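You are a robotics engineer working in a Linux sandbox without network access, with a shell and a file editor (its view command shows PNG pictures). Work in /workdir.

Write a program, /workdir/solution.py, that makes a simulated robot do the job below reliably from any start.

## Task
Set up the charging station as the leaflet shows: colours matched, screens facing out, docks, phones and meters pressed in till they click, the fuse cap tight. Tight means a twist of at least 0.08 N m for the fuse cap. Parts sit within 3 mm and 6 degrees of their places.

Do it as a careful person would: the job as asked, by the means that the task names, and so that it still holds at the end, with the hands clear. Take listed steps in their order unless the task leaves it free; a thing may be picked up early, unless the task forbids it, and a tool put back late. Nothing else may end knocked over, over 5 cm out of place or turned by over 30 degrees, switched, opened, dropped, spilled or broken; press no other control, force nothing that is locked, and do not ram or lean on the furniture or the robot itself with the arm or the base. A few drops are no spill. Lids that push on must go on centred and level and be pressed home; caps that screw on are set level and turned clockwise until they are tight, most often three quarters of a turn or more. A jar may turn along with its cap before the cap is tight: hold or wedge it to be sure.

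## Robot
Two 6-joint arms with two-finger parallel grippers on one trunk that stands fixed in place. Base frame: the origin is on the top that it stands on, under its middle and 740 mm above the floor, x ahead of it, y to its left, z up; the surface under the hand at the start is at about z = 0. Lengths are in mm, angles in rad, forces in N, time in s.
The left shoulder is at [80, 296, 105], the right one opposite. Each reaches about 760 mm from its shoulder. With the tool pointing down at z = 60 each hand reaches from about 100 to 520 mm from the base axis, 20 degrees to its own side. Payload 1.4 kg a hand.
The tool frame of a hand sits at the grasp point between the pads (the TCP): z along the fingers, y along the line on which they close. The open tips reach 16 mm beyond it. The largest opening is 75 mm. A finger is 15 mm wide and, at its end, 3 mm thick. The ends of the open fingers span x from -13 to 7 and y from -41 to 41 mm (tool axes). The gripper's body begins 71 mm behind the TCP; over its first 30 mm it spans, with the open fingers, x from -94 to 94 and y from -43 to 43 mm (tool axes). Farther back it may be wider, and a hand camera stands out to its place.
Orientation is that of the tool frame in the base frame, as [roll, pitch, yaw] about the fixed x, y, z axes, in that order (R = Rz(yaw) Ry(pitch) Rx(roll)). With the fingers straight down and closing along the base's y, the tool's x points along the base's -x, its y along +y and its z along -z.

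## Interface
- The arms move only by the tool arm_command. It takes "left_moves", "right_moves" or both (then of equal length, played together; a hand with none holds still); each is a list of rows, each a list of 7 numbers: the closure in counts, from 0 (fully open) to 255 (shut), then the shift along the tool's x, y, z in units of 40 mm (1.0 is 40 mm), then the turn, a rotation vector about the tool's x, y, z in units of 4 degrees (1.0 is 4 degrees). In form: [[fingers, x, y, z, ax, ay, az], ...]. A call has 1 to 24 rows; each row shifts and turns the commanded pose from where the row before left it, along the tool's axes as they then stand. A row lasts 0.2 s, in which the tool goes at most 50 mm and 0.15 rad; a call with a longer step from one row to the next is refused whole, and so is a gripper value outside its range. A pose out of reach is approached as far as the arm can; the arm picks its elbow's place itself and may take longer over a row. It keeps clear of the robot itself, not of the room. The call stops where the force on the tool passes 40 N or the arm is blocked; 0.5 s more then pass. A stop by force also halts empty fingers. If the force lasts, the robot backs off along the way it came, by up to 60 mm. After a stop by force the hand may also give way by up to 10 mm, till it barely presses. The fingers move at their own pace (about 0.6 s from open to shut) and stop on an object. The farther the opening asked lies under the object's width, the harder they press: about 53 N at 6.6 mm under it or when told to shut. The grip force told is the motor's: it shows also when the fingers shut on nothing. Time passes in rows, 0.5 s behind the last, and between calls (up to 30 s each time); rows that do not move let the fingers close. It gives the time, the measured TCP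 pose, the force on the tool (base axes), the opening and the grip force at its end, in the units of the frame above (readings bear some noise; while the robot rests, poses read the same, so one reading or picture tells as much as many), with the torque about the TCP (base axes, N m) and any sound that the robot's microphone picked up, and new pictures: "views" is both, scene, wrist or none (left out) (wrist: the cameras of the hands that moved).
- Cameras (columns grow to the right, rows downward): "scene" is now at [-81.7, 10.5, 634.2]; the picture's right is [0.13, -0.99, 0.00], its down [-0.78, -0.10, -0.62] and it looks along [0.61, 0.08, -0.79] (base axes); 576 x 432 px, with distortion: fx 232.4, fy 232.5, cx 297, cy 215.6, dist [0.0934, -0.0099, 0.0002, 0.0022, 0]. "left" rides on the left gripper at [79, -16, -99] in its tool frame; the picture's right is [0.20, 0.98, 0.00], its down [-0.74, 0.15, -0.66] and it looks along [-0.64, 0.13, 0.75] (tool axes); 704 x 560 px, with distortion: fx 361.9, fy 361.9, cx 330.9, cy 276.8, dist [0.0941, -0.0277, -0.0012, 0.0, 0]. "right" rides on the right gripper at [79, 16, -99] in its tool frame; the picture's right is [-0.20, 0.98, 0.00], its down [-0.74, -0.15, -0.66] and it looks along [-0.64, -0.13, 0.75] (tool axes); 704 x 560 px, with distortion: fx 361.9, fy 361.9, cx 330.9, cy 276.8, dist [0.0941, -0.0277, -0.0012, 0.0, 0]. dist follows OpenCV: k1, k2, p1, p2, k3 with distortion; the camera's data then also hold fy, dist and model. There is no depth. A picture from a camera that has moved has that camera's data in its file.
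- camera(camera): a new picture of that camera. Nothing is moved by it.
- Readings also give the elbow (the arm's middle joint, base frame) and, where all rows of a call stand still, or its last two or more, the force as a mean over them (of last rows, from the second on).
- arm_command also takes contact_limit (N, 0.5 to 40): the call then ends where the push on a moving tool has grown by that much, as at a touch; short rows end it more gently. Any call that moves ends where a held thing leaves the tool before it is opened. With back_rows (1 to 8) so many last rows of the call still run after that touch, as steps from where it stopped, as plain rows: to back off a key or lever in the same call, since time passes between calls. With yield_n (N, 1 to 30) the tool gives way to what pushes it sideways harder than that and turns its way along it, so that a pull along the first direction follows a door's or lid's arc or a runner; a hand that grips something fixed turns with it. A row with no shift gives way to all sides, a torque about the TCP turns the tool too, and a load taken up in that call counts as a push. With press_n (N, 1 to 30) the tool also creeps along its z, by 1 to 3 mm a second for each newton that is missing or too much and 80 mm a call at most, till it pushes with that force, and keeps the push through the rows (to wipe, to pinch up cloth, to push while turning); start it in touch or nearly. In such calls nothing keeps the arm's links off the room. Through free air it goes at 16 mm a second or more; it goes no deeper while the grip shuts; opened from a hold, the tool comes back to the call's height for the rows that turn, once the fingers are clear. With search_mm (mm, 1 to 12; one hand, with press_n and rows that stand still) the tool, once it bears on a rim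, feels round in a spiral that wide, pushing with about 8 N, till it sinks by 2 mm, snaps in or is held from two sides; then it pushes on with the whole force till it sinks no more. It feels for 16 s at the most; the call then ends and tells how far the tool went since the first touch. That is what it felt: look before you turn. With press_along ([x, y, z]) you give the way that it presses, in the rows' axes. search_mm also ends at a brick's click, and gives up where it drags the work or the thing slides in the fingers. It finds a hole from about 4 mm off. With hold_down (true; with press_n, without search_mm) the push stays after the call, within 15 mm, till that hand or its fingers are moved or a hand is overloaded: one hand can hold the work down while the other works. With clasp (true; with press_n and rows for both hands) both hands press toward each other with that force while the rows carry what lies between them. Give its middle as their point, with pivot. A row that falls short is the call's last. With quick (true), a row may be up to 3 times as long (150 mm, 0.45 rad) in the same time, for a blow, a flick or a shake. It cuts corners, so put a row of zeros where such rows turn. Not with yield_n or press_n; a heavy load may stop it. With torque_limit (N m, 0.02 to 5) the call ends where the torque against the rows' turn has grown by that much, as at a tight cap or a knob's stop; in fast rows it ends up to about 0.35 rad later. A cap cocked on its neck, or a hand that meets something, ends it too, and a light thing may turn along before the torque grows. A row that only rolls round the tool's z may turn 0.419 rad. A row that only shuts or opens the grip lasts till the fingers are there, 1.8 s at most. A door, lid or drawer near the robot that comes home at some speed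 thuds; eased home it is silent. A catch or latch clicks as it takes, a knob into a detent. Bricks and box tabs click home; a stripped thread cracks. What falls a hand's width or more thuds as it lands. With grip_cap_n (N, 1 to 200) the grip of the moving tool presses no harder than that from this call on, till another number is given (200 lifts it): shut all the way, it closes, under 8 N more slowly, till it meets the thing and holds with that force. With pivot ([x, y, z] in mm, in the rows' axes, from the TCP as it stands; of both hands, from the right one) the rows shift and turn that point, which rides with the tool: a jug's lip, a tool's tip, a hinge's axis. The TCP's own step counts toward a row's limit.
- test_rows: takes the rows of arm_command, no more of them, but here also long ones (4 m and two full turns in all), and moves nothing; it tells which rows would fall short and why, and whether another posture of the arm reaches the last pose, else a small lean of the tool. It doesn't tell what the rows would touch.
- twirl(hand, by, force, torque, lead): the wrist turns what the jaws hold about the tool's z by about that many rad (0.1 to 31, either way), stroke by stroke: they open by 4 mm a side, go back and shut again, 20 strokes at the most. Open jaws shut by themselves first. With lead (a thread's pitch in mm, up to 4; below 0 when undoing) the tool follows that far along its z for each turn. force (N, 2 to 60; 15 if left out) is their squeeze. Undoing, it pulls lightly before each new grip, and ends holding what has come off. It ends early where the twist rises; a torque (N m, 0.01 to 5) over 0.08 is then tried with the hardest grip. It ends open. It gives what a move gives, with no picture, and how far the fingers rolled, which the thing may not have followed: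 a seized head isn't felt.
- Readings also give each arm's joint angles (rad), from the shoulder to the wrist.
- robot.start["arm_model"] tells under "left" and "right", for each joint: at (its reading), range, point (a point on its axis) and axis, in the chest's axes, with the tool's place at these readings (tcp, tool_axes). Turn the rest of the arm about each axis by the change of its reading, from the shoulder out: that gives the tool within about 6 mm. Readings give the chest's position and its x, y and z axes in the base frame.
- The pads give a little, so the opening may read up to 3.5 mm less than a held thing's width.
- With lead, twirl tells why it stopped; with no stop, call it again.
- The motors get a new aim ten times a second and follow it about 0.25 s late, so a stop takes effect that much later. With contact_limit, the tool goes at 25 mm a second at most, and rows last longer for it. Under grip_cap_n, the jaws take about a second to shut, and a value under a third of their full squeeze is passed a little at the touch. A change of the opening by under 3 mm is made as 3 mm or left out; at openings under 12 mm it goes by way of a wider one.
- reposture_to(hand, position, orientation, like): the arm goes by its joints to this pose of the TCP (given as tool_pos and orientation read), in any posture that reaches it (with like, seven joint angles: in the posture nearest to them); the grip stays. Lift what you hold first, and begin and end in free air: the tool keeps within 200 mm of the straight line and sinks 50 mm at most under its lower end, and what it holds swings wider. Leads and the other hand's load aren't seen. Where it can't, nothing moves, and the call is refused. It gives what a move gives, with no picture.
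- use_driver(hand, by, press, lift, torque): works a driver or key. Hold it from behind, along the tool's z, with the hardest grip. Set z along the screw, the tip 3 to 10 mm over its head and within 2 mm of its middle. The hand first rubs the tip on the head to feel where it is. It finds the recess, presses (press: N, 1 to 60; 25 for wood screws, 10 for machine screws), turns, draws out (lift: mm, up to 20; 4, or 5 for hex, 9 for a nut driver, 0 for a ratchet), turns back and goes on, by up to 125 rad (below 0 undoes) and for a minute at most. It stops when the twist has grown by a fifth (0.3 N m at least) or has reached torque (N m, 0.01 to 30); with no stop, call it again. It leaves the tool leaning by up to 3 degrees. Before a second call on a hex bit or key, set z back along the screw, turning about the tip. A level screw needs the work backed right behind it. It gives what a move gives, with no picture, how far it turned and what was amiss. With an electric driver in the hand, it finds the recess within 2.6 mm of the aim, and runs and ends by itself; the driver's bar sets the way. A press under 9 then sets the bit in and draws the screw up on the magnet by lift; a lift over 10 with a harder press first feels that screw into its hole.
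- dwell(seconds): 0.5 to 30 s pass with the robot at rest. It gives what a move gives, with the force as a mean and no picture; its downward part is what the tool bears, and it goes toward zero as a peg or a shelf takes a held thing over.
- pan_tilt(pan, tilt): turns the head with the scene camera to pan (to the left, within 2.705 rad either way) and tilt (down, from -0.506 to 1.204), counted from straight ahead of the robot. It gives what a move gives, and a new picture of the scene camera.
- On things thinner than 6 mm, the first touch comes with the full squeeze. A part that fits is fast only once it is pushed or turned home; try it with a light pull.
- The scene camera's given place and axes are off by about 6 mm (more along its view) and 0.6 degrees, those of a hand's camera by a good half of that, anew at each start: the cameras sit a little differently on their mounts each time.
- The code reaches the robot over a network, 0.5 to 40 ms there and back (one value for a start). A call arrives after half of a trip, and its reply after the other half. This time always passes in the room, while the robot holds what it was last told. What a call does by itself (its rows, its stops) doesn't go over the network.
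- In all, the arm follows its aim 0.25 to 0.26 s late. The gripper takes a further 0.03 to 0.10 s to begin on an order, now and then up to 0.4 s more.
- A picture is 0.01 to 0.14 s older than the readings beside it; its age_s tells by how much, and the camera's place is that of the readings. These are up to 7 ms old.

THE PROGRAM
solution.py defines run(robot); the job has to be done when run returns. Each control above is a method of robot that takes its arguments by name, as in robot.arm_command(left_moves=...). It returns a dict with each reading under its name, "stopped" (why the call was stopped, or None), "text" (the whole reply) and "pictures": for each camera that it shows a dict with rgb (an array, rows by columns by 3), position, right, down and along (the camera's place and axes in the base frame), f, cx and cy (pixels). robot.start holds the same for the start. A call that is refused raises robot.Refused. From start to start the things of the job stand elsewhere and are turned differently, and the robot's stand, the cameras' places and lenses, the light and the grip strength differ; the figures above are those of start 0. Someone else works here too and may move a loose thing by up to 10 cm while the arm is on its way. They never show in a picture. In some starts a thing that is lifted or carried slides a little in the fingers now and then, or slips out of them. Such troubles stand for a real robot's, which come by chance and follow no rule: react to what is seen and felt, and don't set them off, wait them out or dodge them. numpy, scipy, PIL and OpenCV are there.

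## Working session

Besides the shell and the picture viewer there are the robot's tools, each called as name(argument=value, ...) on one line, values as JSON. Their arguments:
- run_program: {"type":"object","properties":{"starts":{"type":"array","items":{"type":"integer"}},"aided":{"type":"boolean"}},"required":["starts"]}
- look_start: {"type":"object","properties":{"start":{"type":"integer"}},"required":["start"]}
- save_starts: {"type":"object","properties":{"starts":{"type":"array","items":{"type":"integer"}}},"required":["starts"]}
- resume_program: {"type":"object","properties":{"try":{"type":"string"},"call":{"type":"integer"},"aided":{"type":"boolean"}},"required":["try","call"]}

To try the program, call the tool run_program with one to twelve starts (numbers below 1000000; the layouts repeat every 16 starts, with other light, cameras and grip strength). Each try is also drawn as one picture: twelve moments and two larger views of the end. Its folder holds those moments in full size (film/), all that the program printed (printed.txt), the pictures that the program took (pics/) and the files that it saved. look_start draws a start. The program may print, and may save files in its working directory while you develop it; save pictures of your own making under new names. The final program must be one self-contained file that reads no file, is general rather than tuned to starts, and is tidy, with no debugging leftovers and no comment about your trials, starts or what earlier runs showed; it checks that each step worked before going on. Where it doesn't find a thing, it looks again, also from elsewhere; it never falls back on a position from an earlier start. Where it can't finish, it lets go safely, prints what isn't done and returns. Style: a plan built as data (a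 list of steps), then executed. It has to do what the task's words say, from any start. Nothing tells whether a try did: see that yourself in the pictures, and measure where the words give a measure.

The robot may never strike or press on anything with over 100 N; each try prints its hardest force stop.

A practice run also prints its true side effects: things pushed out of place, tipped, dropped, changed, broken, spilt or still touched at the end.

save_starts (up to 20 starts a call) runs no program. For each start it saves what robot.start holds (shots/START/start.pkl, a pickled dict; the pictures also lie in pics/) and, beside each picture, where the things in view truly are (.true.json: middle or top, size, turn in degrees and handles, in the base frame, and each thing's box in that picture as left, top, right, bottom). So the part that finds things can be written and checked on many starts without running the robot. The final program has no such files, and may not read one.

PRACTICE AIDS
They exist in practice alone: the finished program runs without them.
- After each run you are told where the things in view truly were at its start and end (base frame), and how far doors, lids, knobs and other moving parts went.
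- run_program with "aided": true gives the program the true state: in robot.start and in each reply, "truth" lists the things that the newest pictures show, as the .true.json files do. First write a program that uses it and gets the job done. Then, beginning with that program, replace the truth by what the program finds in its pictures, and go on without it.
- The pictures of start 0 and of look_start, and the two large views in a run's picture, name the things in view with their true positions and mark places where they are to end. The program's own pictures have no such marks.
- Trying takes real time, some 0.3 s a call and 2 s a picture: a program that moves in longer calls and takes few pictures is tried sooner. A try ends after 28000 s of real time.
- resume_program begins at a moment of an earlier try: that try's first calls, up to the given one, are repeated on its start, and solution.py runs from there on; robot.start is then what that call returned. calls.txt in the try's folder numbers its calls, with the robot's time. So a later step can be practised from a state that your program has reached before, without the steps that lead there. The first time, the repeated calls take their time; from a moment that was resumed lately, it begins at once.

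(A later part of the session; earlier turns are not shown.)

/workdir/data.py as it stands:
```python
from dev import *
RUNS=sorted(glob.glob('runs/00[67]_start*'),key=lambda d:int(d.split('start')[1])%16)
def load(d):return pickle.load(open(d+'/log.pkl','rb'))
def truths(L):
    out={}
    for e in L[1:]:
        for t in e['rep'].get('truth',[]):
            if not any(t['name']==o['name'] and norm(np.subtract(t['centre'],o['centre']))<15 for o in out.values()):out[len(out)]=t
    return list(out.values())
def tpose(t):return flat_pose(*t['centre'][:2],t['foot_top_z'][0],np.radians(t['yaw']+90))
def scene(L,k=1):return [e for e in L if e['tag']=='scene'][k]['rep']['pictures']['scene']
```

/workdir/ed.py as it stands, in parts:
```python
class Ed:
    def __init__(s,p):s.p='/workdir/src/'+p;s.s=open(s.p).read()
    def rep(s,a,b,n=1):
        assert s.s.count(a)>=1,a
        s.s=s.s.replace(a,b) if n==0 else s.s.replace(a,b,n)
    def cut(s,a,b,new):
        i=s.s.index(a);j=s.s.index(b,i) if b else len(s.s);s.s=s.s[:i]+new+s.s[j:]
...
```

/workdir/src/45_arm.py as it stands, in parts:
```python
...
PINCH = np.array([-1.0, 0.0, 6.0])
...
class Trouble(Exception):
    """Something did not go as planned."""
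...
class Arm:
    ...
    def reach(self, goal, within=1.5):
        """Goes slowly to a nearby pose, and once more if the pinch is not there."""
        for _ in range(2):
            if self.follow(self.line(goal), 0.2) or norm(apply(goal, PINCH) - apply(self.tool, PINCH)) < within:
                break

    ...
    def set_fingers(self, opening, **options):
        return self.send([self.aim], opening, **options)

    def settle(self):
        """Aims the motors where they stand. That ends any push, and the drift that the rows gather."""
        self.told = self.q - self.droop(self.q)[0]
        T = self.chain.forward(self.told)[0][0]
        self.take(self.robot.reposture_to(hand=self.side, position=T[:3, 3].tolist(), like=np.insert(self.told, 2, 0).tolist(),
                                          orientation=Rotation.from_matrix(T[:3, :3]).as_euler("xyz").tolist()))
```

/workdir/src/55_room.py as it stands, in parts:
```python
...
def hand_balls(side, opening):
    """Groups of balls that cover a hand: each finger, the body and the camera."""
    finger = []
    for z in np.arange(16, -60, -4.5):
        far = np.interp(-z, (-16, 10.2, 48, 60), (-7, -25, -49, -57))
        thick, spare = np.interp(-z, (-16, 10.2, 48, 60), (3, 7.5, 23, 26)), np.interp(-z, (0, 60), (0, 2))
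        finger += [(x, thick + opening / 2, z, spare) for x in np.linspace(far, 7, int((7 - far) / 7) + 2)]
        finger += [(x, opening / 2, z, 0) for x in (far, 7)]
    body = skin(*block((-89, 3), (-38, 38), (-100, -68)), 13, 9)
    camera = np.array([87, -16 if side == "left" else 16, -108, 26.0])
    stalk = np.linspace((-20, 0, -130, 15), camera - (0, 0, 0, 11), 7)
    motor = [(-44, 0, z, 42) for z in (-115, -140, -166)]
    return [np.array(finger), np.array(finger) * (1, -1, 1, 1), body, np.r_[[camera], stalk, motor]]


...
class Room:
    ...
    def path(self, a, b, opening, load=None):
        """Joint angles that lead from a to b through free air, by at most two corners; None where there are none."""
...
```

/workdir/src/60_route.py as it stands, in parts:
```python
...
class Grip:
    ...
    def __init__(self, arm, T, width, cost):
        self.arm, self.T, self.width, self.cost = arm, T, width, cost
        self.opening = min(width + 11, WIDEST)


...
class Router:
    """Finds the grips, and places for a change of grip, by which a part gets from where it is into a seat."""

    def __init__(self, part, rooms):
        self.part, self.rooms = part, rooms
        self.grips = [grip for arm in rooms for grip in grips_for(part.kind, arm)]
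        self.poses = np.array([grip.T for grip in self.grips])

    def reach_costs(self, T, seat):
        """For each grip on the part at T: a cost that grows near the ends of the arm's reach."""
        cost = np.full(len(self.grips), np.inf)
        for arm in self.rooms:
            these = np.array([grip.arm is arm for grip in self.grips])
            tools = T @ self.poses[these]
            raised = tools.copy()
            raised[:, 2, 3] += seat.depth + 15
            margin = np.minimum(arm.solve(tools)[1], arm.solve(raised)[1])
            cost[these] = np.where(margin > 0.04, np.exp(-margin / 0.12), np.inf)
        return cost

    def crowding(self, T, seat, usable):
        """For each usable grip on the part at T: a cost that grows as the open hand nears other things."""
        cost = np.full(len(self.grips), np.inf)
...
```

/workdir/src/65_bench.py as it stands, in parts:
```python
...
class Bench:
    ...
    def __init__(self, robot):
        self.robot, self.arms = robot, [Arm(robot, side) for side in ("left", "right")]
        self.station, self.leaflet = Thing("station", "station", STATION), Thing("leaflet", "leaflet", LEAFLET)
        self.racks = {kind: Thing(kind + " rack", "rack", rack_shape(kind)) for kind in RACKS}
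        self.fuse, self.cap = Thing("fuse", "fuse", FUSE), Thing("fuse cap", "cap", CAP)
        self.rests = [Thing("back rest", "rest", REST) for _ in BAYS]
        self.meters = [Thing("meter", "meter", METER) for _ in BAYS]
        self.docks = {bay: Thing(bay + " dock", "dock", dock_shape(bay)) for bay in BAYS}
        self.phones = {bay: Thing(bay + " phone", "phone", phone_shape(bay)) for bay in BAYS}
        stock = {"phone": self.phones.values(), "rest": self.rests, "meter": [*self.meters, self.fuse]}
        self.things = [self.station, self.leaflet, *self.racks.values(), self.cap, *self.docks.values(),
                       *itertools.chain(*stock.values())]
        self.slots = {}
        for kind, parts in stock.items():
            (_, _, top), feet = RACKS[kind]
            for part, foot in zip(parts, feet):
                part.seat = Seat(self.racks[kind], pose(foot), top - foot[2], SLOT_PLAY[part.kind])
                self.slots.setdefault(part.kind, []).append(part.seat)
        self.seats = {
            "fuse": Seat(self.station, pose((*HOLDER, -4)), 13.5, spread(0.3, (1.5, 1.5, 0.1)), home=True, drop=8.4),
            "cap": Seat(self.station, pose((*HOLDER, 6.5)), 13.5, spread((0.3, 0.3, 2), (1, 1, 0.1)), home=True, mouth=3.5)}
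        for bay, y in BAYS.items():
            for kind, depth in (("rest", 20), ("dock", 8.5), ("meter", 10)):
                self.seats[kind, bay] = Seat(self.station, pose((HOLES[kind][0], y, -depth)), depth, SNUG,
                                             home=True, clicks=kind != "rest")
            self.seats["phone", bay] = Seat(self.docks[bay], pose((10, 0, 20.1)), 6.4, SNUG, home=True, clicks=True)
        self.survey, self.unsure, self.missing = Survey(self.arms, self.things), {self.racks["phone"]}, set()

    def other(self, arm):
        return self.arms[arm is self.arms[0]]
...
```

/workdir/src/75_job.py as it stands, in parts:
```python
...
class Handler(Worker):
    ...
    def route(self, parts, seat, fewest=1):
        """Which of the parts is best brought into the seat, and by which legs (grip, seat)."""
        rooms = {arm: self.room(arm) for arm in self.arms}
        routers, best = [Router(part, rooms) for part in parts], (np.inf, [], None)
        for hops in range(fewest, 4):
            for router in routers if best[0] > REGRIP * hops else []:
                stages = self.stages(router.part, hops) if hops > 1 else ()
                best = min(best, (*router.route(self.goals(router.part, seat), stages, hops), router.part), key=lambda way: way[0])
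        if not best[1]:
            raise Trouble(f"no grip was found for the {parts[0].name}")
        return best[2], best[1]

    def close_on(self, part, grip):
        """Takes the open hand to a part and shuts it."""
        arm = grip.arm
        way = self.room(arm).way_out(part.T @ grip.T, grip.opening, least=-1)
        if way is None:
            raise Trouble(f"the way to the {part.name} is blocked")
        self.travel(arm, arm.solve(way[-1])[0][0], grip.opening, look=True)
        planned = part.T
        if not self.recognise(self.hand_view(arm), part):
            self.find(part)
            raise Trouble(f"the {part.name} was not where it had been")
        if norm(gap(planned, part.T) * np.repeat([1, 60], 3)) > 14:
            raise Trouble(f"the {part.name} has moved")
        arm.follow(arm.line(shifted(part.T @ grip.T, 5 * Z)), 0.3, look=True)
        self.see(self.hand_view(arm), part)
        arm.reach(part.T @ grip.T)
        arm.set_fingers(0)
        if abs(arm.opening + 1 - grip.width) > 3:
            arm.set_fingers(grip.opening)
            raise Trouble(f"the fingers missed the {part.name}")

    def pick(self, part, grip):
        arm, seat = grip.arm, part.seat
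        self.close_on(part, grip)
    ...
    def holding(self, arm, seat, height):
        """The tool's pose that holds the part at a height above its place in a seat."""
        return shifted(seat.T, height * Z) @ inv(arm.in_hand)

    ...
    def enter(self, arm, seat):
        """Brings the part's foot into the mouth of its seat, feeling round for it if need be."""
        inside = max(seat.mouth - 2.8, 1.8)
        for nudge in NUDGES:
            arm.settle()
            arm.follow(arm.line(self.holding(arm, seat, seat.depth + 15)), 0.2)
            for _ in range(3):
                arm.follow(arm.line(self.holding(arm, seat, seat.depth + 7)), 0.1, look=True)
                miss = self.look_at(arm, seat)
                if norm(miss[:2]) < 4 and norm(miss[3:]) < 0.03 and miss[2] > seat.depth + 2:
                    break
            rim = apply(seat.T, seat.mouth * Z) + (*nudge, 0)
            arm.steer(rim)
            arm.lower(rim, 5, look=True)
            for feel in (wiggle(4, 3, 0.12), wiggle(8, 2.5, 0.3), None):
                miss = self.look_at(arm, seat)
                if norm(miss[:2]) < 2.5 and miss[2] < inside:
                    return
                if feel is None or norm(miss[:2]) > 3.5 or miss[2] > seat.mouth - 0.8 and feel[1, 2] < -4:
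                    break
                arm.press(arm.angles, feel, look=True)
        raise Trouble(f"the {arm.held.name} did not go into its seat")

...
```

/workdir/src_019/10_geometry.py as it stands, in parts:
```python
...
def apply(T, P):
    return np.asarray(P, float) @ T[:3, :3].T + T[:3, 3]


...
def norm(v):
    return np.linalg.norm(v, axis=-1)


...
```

```bash
cd /workdir && cp -r src src_020 && cd src && cat > /tmp/e.py <<'E'
import sys;sys.path.insert(0,'/workdir')
from ed import Ed
with Ed('55_room.py') as e:
    e.cut('''    for z in np.arange(16, -60, -4.5):''','''    body = skin''','''    for z in np.arange(16, -60, -4.5):
        far = np.interp(-z, (-16, 10, 25, 37, 45, 52, 58), (-7, -25, -39, -52, -67, -84, -95))
        thick, spare = np.interp(-z, (-16, 10, 48, 60), (3, 7.5, 19, 21)), np.interp(-z, (0, 60), (0, 2))
        finger += [(x, thick + opening / 2, z, spare) for x in np.linspace(far, 7, int((7 - far) / 7) + 2)]
        finger += [(far, y + opening / 2, z, spare) for y in np.arange(0, thick - 1, 5)] + [(7, opening / 2, z, 0)]
''')
with Ed('60_route.py') as e:
    e.rep('''    def __init__(self, part, rooms):
        self.part, self.rooms = part, rooms''','''    def __init__(self, part, rooms, setbacks):
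        self.part, self.rooms, self.setbacks = part, rooms, setbacks''')
    e.rep('''"""For each grip on the part at T: a cost that grows near the ends of the arm's reach."""''','''"""For each grip on the part at T: a cost that grows near the ends of the arm's reach and near poses that failed."""''')
    e.rep('''np.exp(-margin / 0.12), np.inf)
''','''np.exp(-margin / 0.12), np.inf)
            for failed in self.setbacks[arm]:
                apart = norm(tools[:, :3, 3] - failed[:3, 3]) / 40 + norm((tools - failed)[:, :3, :3].reshape(-1, 9)) / 0.7
                cost[these] += 3 * np.exp(-apart ** 2)
''')
with Ed('65_bench.py') as e:
    e.rep('''{self.racks["phone"]}, set()
''','''{self.racks["phone"]}, set()
        self.setbacks = {arm: [] for arm in self.arms}
''')
with Ed('75_job.py') as e:
    e.rep('Router(part, rooms) for','Router(part, rooms, self.setbacks) for')
    e.rep('''        arm.reach(part.T @ grip.T)
        arm.set_fingers(0)
        if abs(arm.opening + 1 - grip.width) > 3:
            arm.set_fingers(grip.opening)
            raise Trouble(f"the fingers missed the {part.name}")
''','''        arm.reach(part.T @ grip.T)
        there = norm(apply(part.T @ grip.T, PINCH) - apply(arm.tool, PINCH)) < 5
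        arm.set_fingers(0) if there else arm.settle()
        if not there or abs(arm.opening + 1 - grip.width) > 3:
            arm.set_fingers(grip.opening)
            self.setbacks[arm].append(part.T @ grip.T)
            raise Trouble(f"the fingers missed the {part.name}")
''')
    e.rep('''                if norm(miss[:2]) < 2.5 and miss[2] < inside:''','''                if arm.clicked or norm(miss[:2]) < 4.5 and miss[2] < inside:''')
    e.rep('''        raise Trouble(f"the {arm.held.name} did not go into its seat")''','''        self.setbacks[arm].append(self.holding(arm, seat, 0))
        raise Trouble(f"the {arm.held.name} did not go into its seat")''')
E
cat ../ed.py; python /tmp/e.py; cd ..; python build.py; cat plantest.py; cat /tmp/mem.log | sort -k2 -n | tail -2; free -m
```

```text
class Ed:
    def __init__(s,p):s.p='/workdir/src/'+p;s.s=open(s.p).read()
    def rep(s,a,b,n=1):
        assert s.s.count(a)>=1,a
        s.s=s.s.replace(a,b) if n==0 else s.s.replace(a,b,n)
    def cut(s,a,b,new):
        i=s.s.index(a);j=s.s.index(b,i) if b else len(s.s);s.s=s.s[:i]+new+s.s[j:]
    def __enter__(s):return s
    def __exit__(s,e,*a):
        if not e:open(s.p,'w').write(s.s)
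2120 lines
from data import *
LAY=pickle.load(open('layouts.pkl','rb'))
def world(d):
    L=load(d)
    class R:start=L[0]['rep']
    b=Job(R);lay=LAY[d];z=np.zeros((6,6))
    b.survey.put(b.station,flat_pose(*lay['S'][:3,3]),z);b.survey.put(b.leaflet,lay['leaflet'],z)
    for k in RACKS:b.put(b.racks[k],lay[k],z)
    for ph,f in zip(b.phones.values(),(1,3,0,2)):b.seat(ph,Seat(b.racks['phone'],pose(RACKS['phone'][1][f]),24,SLOT_PLAY['phone']))
    for c in BAYS:b.put(b.docks[c],lay[c],z)
    b.put(b.cap,lay['dark'],z)
    for a in b.arms:a.q=a.parked
    return b
def desc(part,T,g):
    W=T@g.T;return '%s%.0f'%(g.arm.side[0],np.degrees(np.arccos(-W[2,2])))
if __name__=='__main__':
  for k in map(int,sys.argv[1:]):
    d=RUNS[k];b=world(d);t0=time.time();print('==',k,b.station.T[:2,3].round())
    ff=lambda k:sorted(BAYS,key=lambda c:-norm(b.seats[k,c].T[:3,3]-b.racks[k].T[:3,3]))
    steps=[([b.fuse],b.seats['fuse']),([b.cap],b.seats['cap'])]+[(b.rests,b.seats['rest',c]) for c in ff('rest')]+[([b.docks[c]],b.seats['dock',c]) for c in BAYS]+[([b.phones[c]],b.seats['phone',c]) for c in ('green','red','blue','yellow')]+[(b.meters,b.seats['meter',c]) for c in ff('meter')]
    o=[]
    for parts,seat in steps:
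        if parts is b.rests and not b.occupant(b.seats['rest',ff('rest')[0]]):
            for c,dk in b.docks.items():
                x,y,_=apply(inv(b.station.T),dk.T[:3,3])
                if x>60 and -230<y<200:
                    _,legs=b.route([dk],b.seats['dock',c],2);o.append('fetch '+desc(dk,dk.T,legs[0][0]));b.seat(dk,legs[0][1])
        t1=time.time();parts=[p for p in parts if p.seat.base is not b.station];part=parts[0]
        try:
            part,legs=b.route(parts,seat);T=part.T;txt=[]
            for g,s in legs:txt.append(desc(part,T,g));T=s.T
        except Trouble as e:txt=['NONE']
        b.seat(part,seat);o.append(part.kind[:2]+str(parts.index(part))*(len(parts)>1)+':'+'+'.join(txt)+('(%.0fs)'%(time.time()-t1) if time.time()-t1>3 else ''))
    print(' '.join(o),'%.0f s'%(time.time()-t0),flush=True)
06:38:27 614 0.13
06:37:27 616 0.21
               total        used        free      shared  buff/cache   available
Mem:            3984         335        3643          13         242        3648
Swap:              0           0           0
```

```bash
cd /workdir && (python plantest.py 0 1 2 3 4 5 6 7 > /tmp/p1.txt 2>&1 & python plantest.py 8 9 10 11 12 13 14 > /tmp/p2.txt 2>&1; wait); cat /tmp/p1.txt /tmp/p2.txt | cut -c1-260
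```

```text
== 0 [409.  42.]
fu:r20 ca:r20 re0:r60 re0:r44 re0:r32 re:r28 do:r32+l36 do:l32+r36(3s) do:l32 do:l32 ph:l32 ph:l28 ph:l48 ph:l32 me0:l36 me0:l36 me1:r36 me:r36 10 s
== 1 [409.  -8.]
fu:r20 ca:r16 re0:r48 re0:r36 re0:r28 re:r28 do:l32 do:l32 do:l36+r32 do:r32 ph:l40 ph:l28 ph:l56 ph:l32 me0:r40 me0:r36 me1:r32 me:r32 7 s
== 2 [358.  92.]
fu:r16 ca:r16 re0:r28+l28 re0:r44 re0:r32 re:r28 do:r28+l32 do:l32 do:r32 do:l36 ph:l28 ph:l24 ph:l32 ph:l32 me1:l24 me1:r40 me1:r36 me:l24+r36 9 s
== 3 [408.  92.]
fu:r20 ca:r20 fetch l28 re0:r28+l32 re0:r52 re0:r36 re:r28 do:r28+l32 do:l32+l32 do:l32 do:l32+r32 ph:l32 ph:l28 ph:l36 ph:l28 me0:l36 me0:l36 me1:r36 me:r36 13 s
== 4 [415. 141.]
fu:r20 ca:r20 re1:l52 re1:l60 re0:r36+l32 re:r36 do:l32 do:l40+l32 do:l28+l32(3s) do:l36+r32 ph:l28 ph:l24 ph:l32 ph:l28 me0:l36 me0:l36 me0:l36 me:r36 13 s
== 5 [409.  43.]
fu:r20 ca:r12 re0:r32+l32 re0:r44 re0:r32 re:r28 do:l32+l32 do:r40 do:l32 do:r32 ph:l32 ph:l28 ph:l48 ph:l32 me0:l36 me0:l36 me0:r36 me:r36 8 s
== 6 [408.  93.]
fu:r20 ca:r20 re0:r28+l32 re0:r52 re0:r36 re:r28 do:l32 do:r32+l32(3s) do:l32+r36 do:l32+r32 ph:l32 ph:l28 ph:l36 ph:l28 me0:l36 me0:l36 me0:l36 me:r36 12 s
== 7 [408. 193.]
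fu:l24 ca:l24 re0:r40+l28 re0:r40+l28 re0:r56 re:r40 do:l24+l32(3s) do:l32 do:l32+l32 do:l20+l32 ph:l28 ph:l28 ph:l32 ph:l32 me0:l32 me0:l32 me0:l36 me:l36 14 s
== 8 [358.  93.]
fu:r20 ca:r28 re0:r28+l28 re0:r44 re0:r32 re:r28 do:r32+l32 do:l32 do:l28+r32 do:l32+r32 ph:l28 ph:l24 ph:l32 ph:l28 me0:l32 me0:r40 me0:r36 me:r32 10 s
== 9 [407.  -7.]
fu:r20 ca:r16 re1:r48 re0:r36 re0:r28 re:r28 do:l24+l32 do:r36 do:l40 do:l44 ph:l36 ph:l28 ph:l56 ph:l32 me0:r40 me0:r36 me1:r32 me:r28 8 s
== 10 [410.  -7.]
fu:r20 ca:r16 re0:r48 re0:r36 re0:r28 re:r32 do:l32 do:r24+l32(3s) do:r28+r32 do:l32+r32 ph:l36 ph:l28 ph:l56 ph:l32 me0:r40 me2:r36 me1:r32 me:r32 13 s
== 11 [409.  92.]
fu:r20 ca:r20 re0:r28+l32 re0:r52 re0:r36 re:r32 do:r36+l32 do:l32+l32 do:l32 do:l32 ph:l32 ph:l28 ph:l36 ph:l32 me0:l36 me0:l36 me0:r36 me:r36 10 s
== 12 [409.  94.]
fu:r20 ca:r20 fetch r20 re0:r28+l32 re0:r52 re0:r36 re:r32 do:l28+l32 do:l24+l32 do:l44 do:r36 ph:l32 ph:l24 ph:l36 ph:l28 me0:l36 me0:l36 me0:l36 me:r36 12 s
== 13 [411.  -7.]
fu:r20 ca:r16 re2:r48 re0:r36 re0:r28 re:r28 do:l32 do:l32+l32(4s) do:r32 do:r32 ph:l40 ph:l28 ph:l56 ph:l32 me0:l36 me0:r36 me0:r32 me:r32 10 s
== 14 [409. 193.]
fu:l24 ca:l20 re0:r40+l28 re0:r40+l28 re0:r56 re:r40 do:l32 do:l20+l32 do:l32+l32(4s) do:l32 ph:l28 ph:l28 ph:l32 ph:l32 me0:l32 me0:l32 me0:l36 me:l36 11 s
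```

```bash
cd /workdir && df -h . | tail -1; du -sh runs/020_start37 runs
```

```text
/dev/vda        252G  6.1G   76G   8% /
272M	runs/020_start37
4.2G	runs
```

run_program(starts=[33,34,35,36,38,39,40,42,43,44,45,46], aided=true)

```text
start 33: the program ran to its end; ended at 1235 s after 740 calls; force stops 0; side effects: none; picture: runs/022_start33/film.png
truly, at the start (base frame, mm): back rest middle [374.0, -277.0, 51.0], turned -103.0 degrees; back rest middle [417.0, -286.0, 51.0], turned -103.0 degrees; back rest middle [460.0, -296.0, 51.0], turned -103.0 degrees; back rest middle [503.0, -306.0, 51.0], turned -103.0 degrees; red dock middle [316.0, 146.0, 15.0], turned -64.0 degrees; red phone middle [418.0, 257.0, 70.0], turned -93.0 degrees; plug-in meter middle [290.0, -149.0, 41.0], turned -86.0 degrees; yellow dock middle [382.0, 362.0, 15.0], turned -93.0 degrees; yellow phone middle [522.0, 252.0, 70.0], turned -93.0 degrees; plug-in meter middle [293.0, -197.0, 41.0], turned -86.0 degrees; green dock middle [128.0, 36.0, 13.0], turned -55.0 degrees; green phone middle [366.0, 260.0, 70.0], turned -93.0 degrees; plug-in meter middle [296.0, -245.0, 41.0], turned -86.0 degrees; blue dock middle [210.0, 80.0, 15.0], turned -118.0 degrees; blue phone middle [470.0, 255.0, 70.0], turned -93.0 degrees; plug-in meter middle [299.0, -293.0, 41.0], turned -86.0 degrees
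truly, at the end (base frame, mm): back rest middle [460.0, 110.0, 59.0], turned -90.0 degrees; back rest middle [461.0, -46.0, 59.0], turned -90.0 degrees; back rest middle [461.0, -124.0, 59.0], turned -90.0 degrees; red dock middle [440.0, 110.0, 41.0], turned -89.0 degrees; red phone middle [450.0, 110.0, 110.0], turned -89.0 degrees; plug-in meter middle [384.0, 110.0, 57.0], turned -89.0 degrees; yellow dock middle [440.0, 32.0, 41.0], turned -90.0 degrees; yellow phone middle [450.0, 32.0, 110.0], turned -90.0 degrees; plug-in meter middle [384.0, -46.0, 57.0], turned -89.0 degrees; green dock middle [440.0, -46.0, 41.0], turned -90.0 degrees; green phone middle [450.0, -46.0, 110.0], turned -90.0 degrees; plug-in meter middle [384.0, -124.0, 57.0], turned -89.0 degrees; blue dock middle [440.0, -124.0, 41.0], turned -90.0 degrees; blue phone middle [406.0, 257.0, 37.0], turned -94.0 degrees; plug-in meter middle [384.0, 32.0, 57.0], turned -89.0 degrees; fuse cap middle [440.0, -188.0, 50.0], turned 177.0 degrees
the blue phone did not go into its seat; trying again
the blue phone: the blue phone did not go into its seat
LOST blue phone [463. 260.  30.] #605
the blue phone: no blue phone got into its seat
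not done: the blue phone
clock 1235 calls 740 cpu 87

start 34: the program ran to its end; ended at 1018 s after 599 calls; force stops 0; side effects: none; picture: runs/022_start34/film.png
truly, at the start (base frame, mm): back rest middle [341.0, -222.0, 51.0], turned -105.0 degrees; back rest middle [384.0, -233.0, 51.0], turned -105.0 degrees; back rest middle [426.0, -244.0, 51.0], turned -105.0 degrees; back rest middle [469.0, -255.0, 51.0], turned -105.0 degrees; red dock middle [275.0, -136.0, 15.0], turned -139.0 degrees; red phone middle [432.0, 392.0, 70.0], turned -78.0 degrees; plug-in meter middle [167.0, -33.0, 41.0], turned -77.0 degrees; yellow dock middle [317.0, 302.0, 15.0], turned -75.0 degrees; yellow phone middle [533.0, 414.0, 70.0], turned -78.0 degrees; plug-in meter middle [178.0, -80.0, 41.0], turned -77.0 degrees; green dock middle [159.0, 158.0, 15.0], turned -7.0 degrees; green phone middle [381.0, 381.0, 70.0], turned -78.0 degrees; plug-in meter middle [189.0, -126.0, 41.0], turned -77.0 degrees; blue dock middle [99.0, 143.0, 13.0], turned 158.0 degrees; blue phone middle [482.0, 403.0, 70.0], turned -78.0 degrees; plug-in meter middle [200.0, -173.0, 41.0], turned -77.0 degrees
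truly, at the end (base frame, mm): back rest middle [410.0, 210.0, 59.0], turned -90.0 degrees; back rest middle [411.0, -24.0, 59.0], turned -90.0 degrees; red dock middle [245.0, -26.0, 15.0], turned -91.0 degrees; red phone middle [432.0, 392.0, 70.0], turned -78.0 degrees; plug-in meter middle [334.0, -24.0, 57.0], turned -89.0 degrees; yellow dock middle [390.0, 132.0, 41.0], turned -89.0 degrees; yellow phone middle [400.0, 132.0, 110.0], turned -90.0 degrees; plug-in meter middle [334.0, 210.0, 57.0], turned -90.0 degrees; green dock middle [390.0, 54.0, 41.0], turned -90.0 degrees; green phone middle [400.0, 54.0, 110.0], turned -90.0 degrees; plug-in meter middle [334.0, 54.0, 57.0], turned -90.0 degrees; blue dock middle [390.0, -24.0, 41.0], turned -90.0 degrees; blue phone middle [400.0, -24.0, 110.0], turned -90.0 degrees; plug-in meter middle [334.0, 132.0, 57.0], turned -89.0 degrees; fuse cap middle [390.0, -88.0, 50.0], turned 143.0 degrees; meter holder middle [189.0, -126.0, 11.0], turned -76.0 degrees
the red dock: the red dock was not where it had been
the blue dock: the blue dock was not where it had been
the blue dock: the blue dock slipped out of the hand
LOST blue dock [278. 282.  27.] #350
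the red phone: the red dock is not in its place
not done: the red dock, the red phone
clock 1018 calls 599 cpu 76

start 35: the program ran to its end; ended at 1260 s after 716 calls; force stops 0; side effects: none; picture: runs/022_start35/film.png
truly, at the start (base frame, mm): back rest middle [375.0, -260.0, 51.0], turned -91.0 degrees; back rest middle [419.0, -261.0, 51.0], turned -91.0 degrees; back rest middle [463.0, -262.0, 51.0], turned -91.0 degrees; back rest middle [507.0, -262.0, 51.0], turned -91.0 degrees; red dock middle [200.0, 158.0, 14.0], turned -149.0 degrees; red phone middle [322.0, 382.0, 70.0], turned -73.0 degrees; plug-in meter middle [282.0, 2.0, 41.0], turned -81.0 degrees; yellow dock middle [212.0, 5.0, 15.0], turned 89.0 degrees; yellow phone middle [422.0, 414.0, 70.0], turned -73.0 degrees; plug-in meter middle [290.0, -45.0, 41.0], turned -81.0 degrees; green dock middle [511.0, 110.0, 15.0], turned 2.0 degrees; green phone middle [273.0, 367.0, 70.0], turned -73.0 degrees; plug-in meter middle [298.0, -93.0, 41.0], turned -81.0 degrees; blue dock middle [296.0, 140.0, 15.0], turned 0.0 degrees; blue phone middle [372.0, 398.0, 70.0], turned -73.0 degrees; plug-in meter middle [306.0, -140.0, 41.0], turned -81.0 degrees
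truly, at the end (base frame, mm): back rest middle [459.0, 210.0, 59.0], turned -90.0 degrees; back rest middle [460.0, 132.0, 59.0], turned -90.0 degrees; back rest middle [459.0, 54.0, 59.0], turned -90.0 degrees; back rest middle [460.0, -24.0, 59.0], turned -90.0 degrees; red dock middle [440.0, 210.0, 41.0], turned -90.0 degrees; red phone middle [450.0, 210.0, 110.0], turned -90.0 degrees; plug-in meter middle [384.0, 210.0, 57.0], turned -90.0 degrees; yellow dock middle [440.0, 132.0, 41.0], turned -90.0 degrees; yellow phone middle [450.0, 132.0, 110.0], turned -90.0 degrees; plug-in meter middle [384.0, 132.0, 57.0], turned -90.0 degrees; green dock middle [511.0, 110.0, 15.0], turned 2.0 degrees; green phone middle [273.0, 367.0, 70.0], turned -73.0 degrees; plug-in meter middle [384.0, -24.0, 57.0], turned -90.0 degrees; blue dock middle [440.0, -24.0, 41.0], turned -90.0 degrees; blue phone middle [450.0, -24.0, 110.0], turned -90.0 degrees; plug-in meter middle [384.0, 54.0, 57.0], turned -89.0 degrees
fetching the green dock: the green dock was not found
the green dock: no green dock got into its seat
the green phone: the green dock is not in its place
not done: fetching the green dock, the green dock, the green phone
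clock 1260 calls 716 cpu 95

start 36: the program ran to its end; ended at 983 s after 566 calls; force stops 0; side effects: none; picture: runs/022_start36/film.png
truly, at the start (base frame, mm): back rest middle [422.0, -168.0, 51.0], turned -119.0 degrees; back rest middle [461.0, -189.0, 51.0], turned -119.0 degrees; back rest middle [499.0, -211.0, 51.0], turned -119.0 degrees; back rest middle [538.0, -232.0, 51.0], turned -119.0 degrees; red dock middle [248.0, 97.0, 15.0], turned 163.0 degrees; red phone middle [382.0, 363.0, 70.0], turned -83.0 degrees; plug-in meter middle [277.0, -7.0, 41.0], turned -88.0 degrees; yellow dock middle [618.0, 392.0, 13.0], turned -37.0 degrees; yellow phone middle [485.0, 377.0, 70.0], turned -83.0 degrees; plug-in meter middle [278.0, -55.0, 41.0], turned -88.0 degrees; green phone middle [331.0, 357.0, 70.0], turned -83.0 degrees; plug-in meter middle [280.0, -103.0, 41.0], turned -88.0 degrees; blue dock middle [346.0, -21.0, 15.0], turned 77.0 degrees; blue phone middle [434.0, 370.0, 70.0], turned -83.0 degrees; plug-in meter middle [282.0, -151.0, 41.0], turned -88.0 degrees; fuse cap middle [157.0, -201.0, 10.0], turned 108.0 degrees
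truly, at the end (base frame, mm): back rest middle [460.0, 182.0, 59.0], turned -90.0 degrees; back rest middle [460.0, 260.0, 59.0], turned -90.0 degrees; back rest middle [460.0, 104.0, 59.0], turned -89.0 degrees; back rest middle [460.0, 26.0, 59.0], turned -90.0 degrees; red dock middle [440.0, 260.0, 41.0], turned -90.0 degrees; red phone middle [450.0, 260.0, 110.0], turned -90.0 degrees; plug-in meter middle [384.0, 260.0, 57.0], turned -91.0 degrees; yellow dock middle [440.0, 182.0, 41.0], turned -90.0 degrees; yellow phone middle [450.0, 182.0, 110.0], turned -90.0 degrees; plug-in meter middle [384.0, 182.0, 57.0], turned -91.0 degrees; green dock middle [154.0, 361.0, 13.0], turned 103.0 degrees; green phone middle [331.0, 357.0, 70.0], turned -83.0 degrees; plug-in meter middle [384.0, 104.0, 57.0], turned -90.0 degrees; blue dock middle [440.0, 26.0, 41.0], turned -90.0 degrees; blue phone middle [450.0, 26.0, 110.0], turned -90.0 degrees; plug-in meter middle [384.0, 26.0, 57.0], turned -90.0 degrees
the red dock: the red dock has moved
the green dock: the arm was stopped on its way
the green dock: the fingers missed the green dock
the green phone: the green dock is not in its place
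not done: the green dock, the green phone
clock 983 calls 566 cpu 86

start 38: the program ran to its end; ended at 995 s after 587 calls; force stops 0; side effects: none; picture: runs/022_start38/film.png
truly, at the start (base frame, mm): back rest middle [361.0, -229.0, 51.0], turned -76.0 degrees; back rest middle [403.0, -218.0, 51.0], turned -76.0 degrees; back rest middle [446.0, -208.0, 51.0], turned -76.0 degrees; back rest middle [489.0, -198.0, 51.0], turned -76.0 degrees; red dock middle [158.0, 90.0, 13.0], turned -114.0 degrees; red phone middle [338.0, 334.0, 70.0], turned -71.0 degrees; plug-in meter middle [261.0, 0.0, 41.0], turned -95.0 degrees; yellow dock middle [302.0, 131.0, 15.0], turned 38.0 degrees; yellow phone middle [436.0, 368.0, 70.0], turned -69.0 degrees; plug-in meter middle [257.0, -48.0, 41.0], turned -95.0 degrees; green dock middle [236.0, 166.0, 15.0], turned 109.0 degrees; green phone middle [294.0, 316.0, 70.0], turned -71.0 degrees; plug-in meter middle [252.0, -96.0, 41.0], turned -95.0 degrees; blue dock middle [204.0, 244.0, 15.0], turned 126.0 degrees; blue phone middle [387.0, 351.0, 70.0], turned -71.0 degrees; plug-in meter middle [248.0, -144.0, 41.0], turned -95.0 degrees
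truly, at the end (base frame, mm): back rest middle [459.0, 210.0, 59.0], turned -90.0 degrees; back rest middle [460.0, 132.0, 59.0], turned -90.0 degrees; back rest middle [460.0, 54.0, 59.0], turned -90.0 degrees; back rest middle [460.0, -24.0, 59.0], turned -90.0 degrees; red dock middle [440.0, 210.0, 41.0], turned -90.0 degrees; red phone middle [450.0, 210.0, 110.0], turned -89.0 degrees; plug-in meter middle [384.0, 132.0, 57.0], turned -91.0 degrees; yellow dock middle [440.0, 132.0, 41.0], turned -90.0 degrees; yellow phone middle [450.0, 132.0, 110.0], turned -90.0 degrees; plug-in meter middle [384.0, 54.0, 57.0], turned -91.0 degrees; green dock middle [440.0, 54.0, 41.0], turned -90.0 degrees; green phone middle [450.0, 54.0, 110.0], turned -90.0 degrees; plug-in meter middle [384.0, 210.0, 57.0], turned -91.0 degrees; blue dock middle [440.0, -24.0, 41.0], turned -90.0 degrees; blue phone middle [450.0, -24.0, 110.0], turned -90.0 degrees; plug-in meter middle [384.0, -24.0, 57.0], turned -90.0 degrees
the yellow dock: the yellow dock was not where it had been
done
clock 995 calls 587 cpu 78

start 39: the program ran to its end; ended at 1158 s after 672 calls; force stops 0; side effects: none; picture: runs/022_start39/film.png
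truly, at the start (base frame, mm): back rest middle [374.0, -179.0, 51.0], turned -60.0 degrees; back rest middle [413.0, -158.0, 51.0], turned -60.0 degrees; back rest middle [451.0, -136.0, 51.0], turned -60.0 degrees; back rest middle [489.0, -114.0, 51.0], turned -60.0 degrees; red dock middle [345.0, 387.0, 15.0], turned -166.0 degrees; red phone middle [415.0, 499.0, 70.0], turned -86.0 degrees; plug-in meter middle [223.0, 112.0, 41.0], turned -77.0 degrees; yellow dock middle [269.0, 304.0, 15.0], turned -172.0 degrees; yellow phone middle [518.0, 507.0, 70.0], turned -86.0 degrees; plug-in meter middle [234.0, 66.0, 41.0], turned -77.0 degrees; green dock middle [300.0, 191.0, 15.0], turned 137.0 degrees; green phone middle [363.0, 495.0, 70.0], turned -86.0 degrees; plug-in meter middle [245.0, 19.0, 41.0], turned -77.0 degrees; blue dock middle [327.0, 74.0, 15.0], turned 93.0 degrees; blue phone middle [466.0, 503.0, 70.0], turned -86.0 degrees; plug-in meter middle [257.0, -28.0, 41.0], turned -77.0 degrees
truly, at the end (base frame, mm): back rest middle [459.0, 310.0, 59.0], turned -90.0 degrees; back rest middle [460.0, 232.0, 59.0], turned -90.0 degrees; back rest middle [461.0, 154.0, 59.0], turned -90.0 degrees; back rest middle [460.0, 76.0, 59.0], turned -90.0 degrees; red dock middle [440.0, 310.0, 41.0], turned -90.0 degrees; red phone middle [450.0, 310.0, 110.0], turned -90.0 degrees; plug-in meter middle [384.0, 310.0, 57.0], turned -90.0 degrees; yellow dock middle [440.0, 232.0, 41.0], turned -90.0 degrees; yellow phone middle [450.0, 232.0, 110.0], turned -90.0 degrees; plug-in meter middle [384.0, 232.0, 57.0], turned -90.0 degrees; green dock middle [440.0, 154.0, 41.0], turned -90.0 degrees; green phone middle [450.0, 154.0, 110.0],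 turned -90.0 degrees; plug-in meter middle [384.0, 76.0, 57.0], turned -90.0 degrees; blue dock middle [440.0, 76.0, 41.0], turned -90.0 degrees; blue phone middle [450.0, 76.0, 110.0], turned -90.0 degrees; plug-in meter middle [384.0, 154.0, 57.0], turned -90.0 degrees
the green dock: the green dock has moved
done
clock 1158 calls 672 cpu 83

start 40: the program ran to its end; ended at 1221 s after 635 calls; force stops 0; side effects: none; picture: runs/022_start40/film.png
truly, at the start (base frame, mm): back rest middle [354.0, -257.0, 51.0], turned -94.0 degrees; back rest middle [398.0, -260.0, 51.0], turned -94.0 degrees; back rest middle [441.0, -263.0, 51.0], turned -94.0 degrees; back rest middle [485.0, -266.0, 51.0], turned -94.0 degrees; fuse middle [285.0, -225.0, 24.0], turned -69.0 degrees; red dock middle [486.0, -163.0, 15.0], turned -179.0 degrees; red phone middle [392.0, 394.0, 70.0], turned -63.0 degrees; plug-in meter middle [216.0, -46.0, 41.0], turned -69.0 degrees; yellow dock middle [245.0, 152.0, 15.0], turned 177.0 degrees; yellow phone middle [484.0, 442.0, 70.0], turned -63.0 degrees; plug-in meter middle [233.0, -91.0, 41.0], turned -69.0 degrees; green dock middle [266.0, 298.0, 15.0], turned 103.0 degrees; green phone middle [345.0, 371.0, 70.0], turned -63.0 degrees; plug-in meter middle [250.0, -135.0, 41.0], turned -69.0 degrees; blue dock middle [230.0, 367.0, 15.0], turned 177.0 degrees; blue phone middle [438.0, 418.0, 70.0], turned -63.0 degrees
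truly, at the end (base frame, mm): back rest middle [410.0, 210.0, 59.0], turned -90.0 degrees; back rest middle [411.0, 132.0, 59.0], turned -90.0 degrees; back rest middle [410.0, 54.0, 59.0], turned -90.0 degrees; back rest middle [410.0, -24.0, 59.0], turned -90.0 degrees; red dock middle [390.0, 210.0, 41.0], turned -90.0 degrees; red phone middle [400.0, 210.0, 110.0], turned -90.0 degrees; plug-in meter middle [334.0, 210.0, 57.0], turned -90.0 degrees; yellow dock middle [390.0, 132.0, 41.0], turned -90.0 degrees; yellow phone middle [400.0, 132.0, 110.0], turned -90.0 degrees; plug-in meter middle [334.0, 132.0, 57.0], turned -89.0 degrees; green dock middle [390.0, 54.0, 41.0], turned -90.0 degrees; green phone middle [400.0, 54.0, 110.0], turned -90.0 degrees; plug-in meter middle [334.0, 54.0, 57.0], turned -89.0 degrees; blue dock middle [390.0, -24.0, 41.0], turned -90.0 degrees; blue phone middle [400.0, -24.0, 110.0], turned -90.0 degrees; plug-in meter middle [334.0, -24.0, 57.0], turned -89.0 degrees
aiming the right hand: the right hand did not find the station
the fuse: the fuse was not where it had been
not done: aiming the right hand
clock 1221 calls 635 cpu 224

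start 42: the program ran to its end; ended at 703 s after 401 calls; force stops 0; side effects: none; picture: runs/022_start42/film.png
truly, at the start (base frame, mm): back rest middle [459.0, -368.0, 51.0], turned -58.0 degrees; back rest middle [496.0, -345.0, 51.0], turned -58.0 degrees; back rest middle [534.0, -321.0, 51.0], turned -58.0 degrees; back rest middle [571.0, -298.0, 51.0], turned -58.0 degrees; fuse middle [341.0, -269.0, 24.0], turned -63.0 degrees; red dock middle [264.0, 41.0, 15.0], turned -91.0 degrees; red phone middle [332.0, 294.0, 70.0], turned -98.0 degrees; plug-in meter middle [255.0, -98.0, 41.0], turned -63.0 degrees; yellow dock middle [324.0, 40.0, 15.0], turned -9.0 degrees; yellow phone middle [436.0, 280.0, 70.0], turned -98.0 degrees; plug-in meter middle [276.0, -141.0, 41.0], turned -63.0 degrees; green dock middle [216.0, -357.0, 15.0], turned -101.0 degrees; green phone middle [276.0, 302.0, 70.0], turned -98.0 degrees; plug-in meter middle [298.0, -184.0, 41.0], turned -63.0 degrees; blue dock middle [281.0, 175.0, 15.0], turned -120.0 degrees; blue phone middle [384.0, 287.0, 70.0], turned -98.0 degrees
truly, at the end (base frame, mm): back rest middle [460.0, 110.0, 59.0], turned -90.0 degrees; back rest middle [460.0, 32.0, 59.0], turned -90.0 degrees; back rest middle [460.0, -46.0, 59.0], turned -90.0 degrees; back rest middle [460.0, -124.0, 59.0], turned -90.0 degrees; red dock middle [440.0, 110.0, 41.0], turned -90.0 degrees; red phone middle [332.0, 294.0, 70.0], turned -98.0 degrees; plug-in meter middle [255.0, -98.0, 41.0], turned -63.0 degrees; yellow dock middle [440.0, 32.0, 41.0], turned -90.0 degrees; yellow phone middle [436.0, 280.0, 70.0], turned -98.0 degrees; plug-in meter middle [276.0, -141.0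, 41.0], turned -63.0 degrees; green dock middle [440.0, -46.0, 41.0], turned -90.0 degrees; green phone middle [276.0, 302.0, 70.0], turned -98.0 degrees; plug-in meter middle [298.0, -184.0, 41.0], turned -63.0 degrees; blue dock middle [440.0, -124.0, 41.0], turned -90.0 degrees; blue phone middle [384.0, 287.0, 70.0], turned -98.0 degrees; plug-in meter middle [320.0, -226.0, 41.0], turned -63.0 degrees
the green phone: the fingers missed the green phone
^^^^^^^^^^^^^^^^^
  File "solution.py", line 2035, in call
    rep=getattr(s.r,name)(**k);DEV['n']+=1;DEV['clock']=rep.get('clock',DEV['clock']);DEV['last']=rep
           ~~~~~~~~~~~~^^
Refused: it found no way there; nothing moved

clock 703 calls 400 cpu 57

start 43: the program ran to its end; ended at 1054 s after 602 calls; force stops 0; side effects: none; picture: runs/022_start43/film.png
truly, at the start (base frame, mm): back rest middle [410.0, -258.0, 51.0], turned -80.0 degrees; back rest middle [453.0, -250.0, 51.0], turned -80.0 degrees; back rest middle [497.0, -242.0, 51.0], turned -80.0 degrees; back rest middle [540.0, -235.0, 51.0], turned -80.0 degrees; red dock middle [379.0, -150.0, 15.0], turned 93.0 degrees; red phone middle [428.0, 400.0, 70.0], turned -86.0 degrees; plug-in meter middle [272.0, -61.0, 41.0], turned -83.0 degrees; yellow dock middle [138.0, 1.0, 13.0], turned -64.0 degrees; yellow phone middle [532.0, 406.0, 70.0], turned -86.0 degrees; plug-in meter middle [277.0, -109.0, 41.0], turned -83.0 degrees; green dock middle [321.0, 225.0, 15.0], turned 175.0 degrees; green phone middle [376.0, 396.0, 70.0], turned -86.0 degrees; plug-in meter middle [283.0, -156.0, 41.0], turned -83.0 degrees; blue dock middle [272.0, 103.0, 15.0], turned 131.0 degrees; blue phone middle [480.0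, 403.0, 70.0], turned -86.0 degrees; plug-in meter middle [289.0, -204.0, 41.0], turned -83.0 degrees
truly, at the end (base frame, mm): back rest middle [460.0, 210.0, 59.0], turned -90.0 degrees; back rest middle [460.0, 132.0, 59.0], turned -90.0 degrees; back rest middle [459.0, 54.0, 59.0], turned -90.0 degrees; back rest middle [460.0, -24.0, 59.0], turned -90.0 degrees; red dock middle [440.0, 210.0, 41.0], turned -90.0 degrees; red phone middle [450.0, 210.0, 110.0], turned -90.0 degrees; plug-in meter middle [384.0, 210.0, 57.0], turned -90.0 degrees; yellow dock middle [440.0, 132.0, 41.0], turned -90.0 degrees; yellow phone middle [450.0, 132.0, 110.0], turned -90.0 degrees; plug-in meter middle [384.0, 132.0, 57.0], turned -90.0 degrees; green dock middle [440.0, 54.0, 41.0], turned -90.0 degrees; green phone middle [450.0, 54.0, 110.0], turned -90.0 degrees; plug-in meter middle [384.0, 54.0, 57.0], turned -89.0 degrees; blue dock middle [440.0, -24.0, 41.0], turned -90.0 degrees; blue phone middle [450.0, -24.0, 110.0], turned -90.0 degrees; plug-in meter middle [384.0, -24.0, 57.0], turned -90.0 degrees
done
clock 1054 calls 602 cpu 80

start 44: the program ran to its end; ended at 1029 s after 589 calls; force stops 0; side effects: none; picture: runs/022_start44/film.png
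truly, at the start (base frame, mm): back rest middle [409.0, -231.0, 51.0], turned -102.0 degrees; back rest middle [452.0, -239.0, 51.0], turned -102.0 degrees; back rest middle [495.0, -248.0, 51.0], turned -102.0 degrees; back rest middle [538.0, -257.0, 51.0], turned -102.0 degrees; red dock middle [509.0, -72.0, 15.0], turned -76.0 degrees; red phone middle [367.0, 367.0, 70.0], turned -83.0 degrees; plug-in meter middle [255.0, 23.0, 41.0], turned -84.0 degrees; yellow dock middle [243.0, 264.0, 15.0], turned 126.0 degrees; yellow phone middle [470.0, 380.0, 70.0], turned -83.0 degrees; plug-in meter middle [261.0, -25.0, 41.0], turned -84.0 degrees; green dock middle [113.0, -2.0, 13.0], turned 135.0 degrees; green phone middle [315.0, 360.0, 70.0], turned -83.0 degrees; plug-in meter middle [266.0, -72.0, 41.0], turned -84.0 degrees; blue dock middle [199.0, 177.0, 14.0], turned 50.0 degrees; blue phone middle [418.0, 373.0, 70.0], turned -83.0 degrees; plug-in meter middle [271.0, -120.0, 41.0], turned -84.0 degrees
truly, at the end (base frame, mm): back rest middle [459.0, 132.0, 59.0], turned -90.0 degrees; back rest middle [460.0, 54.0, 59.0], turned -90.0 degrees; back rest middle [460.0, -24.0, 59.0], turned -90.0 degrees; back rest middle [538.0, -257.0, 51.0], turned -101.0 degrees; red dock middle [440.0, 210.0, 41.0], turned -90.0 degrees; red phone middle [450.0, 210.0, 110.0], turned -90.0 degrees; plug-in meter middle [384.0, 210.0, 57.0], turned -89.0 degrees; yellow dock middle [284.0, 76.0, 16.0], turned -134.0 degrees; yellow phone middle [470.0, 380.0, 70.0], turned -82.0 degrees; plug-in meter middle [384.0, 132.0, 57.0], turned -89.0 degrees; green dock middle [440.0, 54.0, 41.0], turned -91.0 degrees; green phone middle [450.0, 54.0, 110.0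], turned -90.0 degrees; plug-in meter middle [384.0, 54.0, 57.0], turned -89.0 degrees; blue dock middle [440.0, -24.0, 41.0], turned -89.0 degrees; blue phone middle [450.0, -24.0, 110.0], turned -90.0 degrees; plug-in meter middle [384.0, -24.0, 57.0], turned -90.0 degrees
the red bay's back rest: the way to the back rest is blocked
the yellow dock: the yellow dock slipped out of the hand
LOST yellow dock [346. 114.  65.] #282
the yellow dock: the yellow dock was not where it had been
the green dock: the green dock has moved
the yellow phone: the yellow dock is not in its place
not done: the red bay's back rest, the yellow dock, the yellow phone
clock 1029 calls 589 cpu 80

start 45: the program ran to its end; ended at 1207 s after 702 calls; force stops 0; side effects: none; picture: runs/022_start45/film.png
truly, at the start (base frame, mm): back rest middle [364.0, -305.0, 51.0], turned -127.0 degrees; back rest middle [399.0, -331.0, 51.0], turned -127.0 degrees; back rest middle [434.0, -358.0, 51.0], turned -127.0 degrees; back rest middle [469.0, -384.0, 51.0], turned -127.0 degrees; red dock middle [299.0, 123.0, 15.0], turned 163.0 degrees; red phone middle [464.0, 253.0, 70.0], turned -83.0 degrees; plug-in meter middle [281.0, -100.0, 41.0], turned -97.0 degrees; yellow dock middle [366.0, 370.0, 15.0], turned 7.0 degrees; yellow phone middle [567.0, 265.0, 70.0], turned -83.0 degrees; plug-in meter middle [275.0, -148.0, 41.0], turned -97.0 degrees; green dock middle [171.0, -85.0, 13.0], turned 26.0 degrees; green phone middle [407.0, 247.0, 70.0], turned -84.0 degrees; plug-in meter middle [270.0, -196.0, 41.0], turned -97.0 degrees; blue dock middle [264.0, -41.0, 15.0], turned 29.0 degrees; blue phone middle [515.0, 259.0, 70.0], turned -83.0 degrees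; plug-in meter middle [264.0, -243.0, 41.0], turned -97.0 degrees
truly, at the end (base frame, mm): back rest middle [461.0, 32.0, 59.0], turned -90.0 degrees; back rest middle [461.0, -46.0, 59.0], turned -90.0 degrees; back rest middle [460.0, 110.0, 59.0], turned -90.0 degrees; back rest middle [461.0, -124.0, 59.0], turned -90.0 degrees; red dock middle [440.0, 110.0, 41.0], turned -90.0 degrees; red phone middle [450.0, 110.0, 110.0], turned -90.0 degrees; plug-in meter middle [384.0, 110.0, 57.0], turned -90.0 degrees; yellow dock middle [440.0, 32.0, 41.0], turned -90.0 degrees; yellow phone middle [450.0, 32.0, 110.0], turned -90.0 degrees; plug-in meter middle [384.0, 32.0, 57.0], turned -90.0 degrees; green dock middle [440.0, -46.0, 41.0], turned -90.0 degrees; green phone middle [450.0, -46.0, 110.0], turned -90.0 degrees; plug-in meter middle [384.0, -46.0, 57.0], turned -90.0 degrees; blue dock middle [440.0, -124.0, 41.0], turned -90.0 degrees; blue phone middle [515.0, 258.0, 70.0], turned -84.0 degrees; plug-in meter middle [384.0, -124.0, 57.0], turned -90.0 degrees
the blue phone did not go into its seat; trying again
the blue phone: the blue phone did not go into its seat
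LOST blue phone [522. 263.  27.] #550
the blue phone: no blue phone got into its seat
not done: the blue phone
clock 1208 calls 702 cpu 87

start 46: the program ran to its end; ended at 1041 s after 607 calls; force stops 0; side effects: none; picture: runs/022_start46/film.png
truly, at the start (base frame, mm): back rest middle [436.0, -155.0, 51.0], turned -64.0 degrees; back rest middle [476.0, -136.0, 51.0], turned -64.0 degrees; back rest middle [515.0, -116.0, 51.0], turned -64.0 degrees; back rest middle [555.0, -97.0, 51.0], turned -64.0 degrees; red dock middle [308.0, 533.0, 15.0], turned -25.0 degrees; red phone middle [459.0, 454.0, 70.0], turned -84.0 degrees; plug-in meter middle [264.0, 104.0, 41.0], turned -78.0 degrees; yellow dock middle [154.0, 453.0, 13.0], turned 73.0 degrees; yellow phone middle [562.0, 465.0, 70.0], turned -84.0 degrees; plug-in meter middle [274.0, 57.0, 41.0], turned -78.0 degrees; green dock middle [191.0, 24.0, 13.0], turned -52.0 degrees; green phone middle [407.0, 449.0, 70.0], turned -84.0 degrees; plug-in meter middle [284.0, 10.0, 41.0], turned -78.0 degrees; blue dock middle [256.0, 260.0, 15.0], turned -56.0 degrees; blue phone middle [510.0, 460.0, 70.0], turned -84.0 degrees; plug-in meter middle [293.0, -37.0, 41.0], turned -78.0 degrees
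truly, at the end (base frame, mm): back rest middle [459.0, 310.0, 59.0], turned -90.0 degrees; back rest middle [460.0, 232.0, 59.0], turned -90.0 degrees; back rest middle [460.0, 154.0, 59.0], turned -90.0 degrees; back rest middle [460.0, 76.0, 59.0], turned -90.0 degrees; red dock middle [440.0, 310.0, 41.0], turned -90.0 degrees; red phone middle [450.0, 310.0, 110.0], turned -89.0 degrees; plug-in meter middle [384.0, 310.0, 57.0], turned -90.0 degrees; yellow dock middle [270.0, 333.0, 16.0], turned 92.0 degrees; yellow phone middle [562.0, 465.0, 70.0], turned -84.0 degrees; plug-in meter middle [384.0, 232.0, 57.0], turned -89.0 degrees; green dock middle [440.0, 154.0, 41.0], turned -90.0 degrees; green phone middle [450.0, 154.0, 110.0], turned -90.0 degrees; plug-in meter middle [384.0, 154.0, 57.0], turned -90.0 degrees; blue dock middle [440.0, 76.0, 41.0], turned -90.0 degrees; blue phone middle [450.0, 76.0, 110.0], turned -90.0 degrees; plug-in meter middle [384.0, 76.0, 57.0], turned -90.0 degrees
the yellow dock: the yellow dock slipped out of the hand
LOST yellow dock [283. 355.  63.] #324
the yellow dock: the yellow dock was not found
the yellow dock: no yellow dock got into its seat
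the yellow phone: the yellow dock is not in its place
not done: the yellow dock, the yellow phone
clock 1041 calls 607 cpu 75
```

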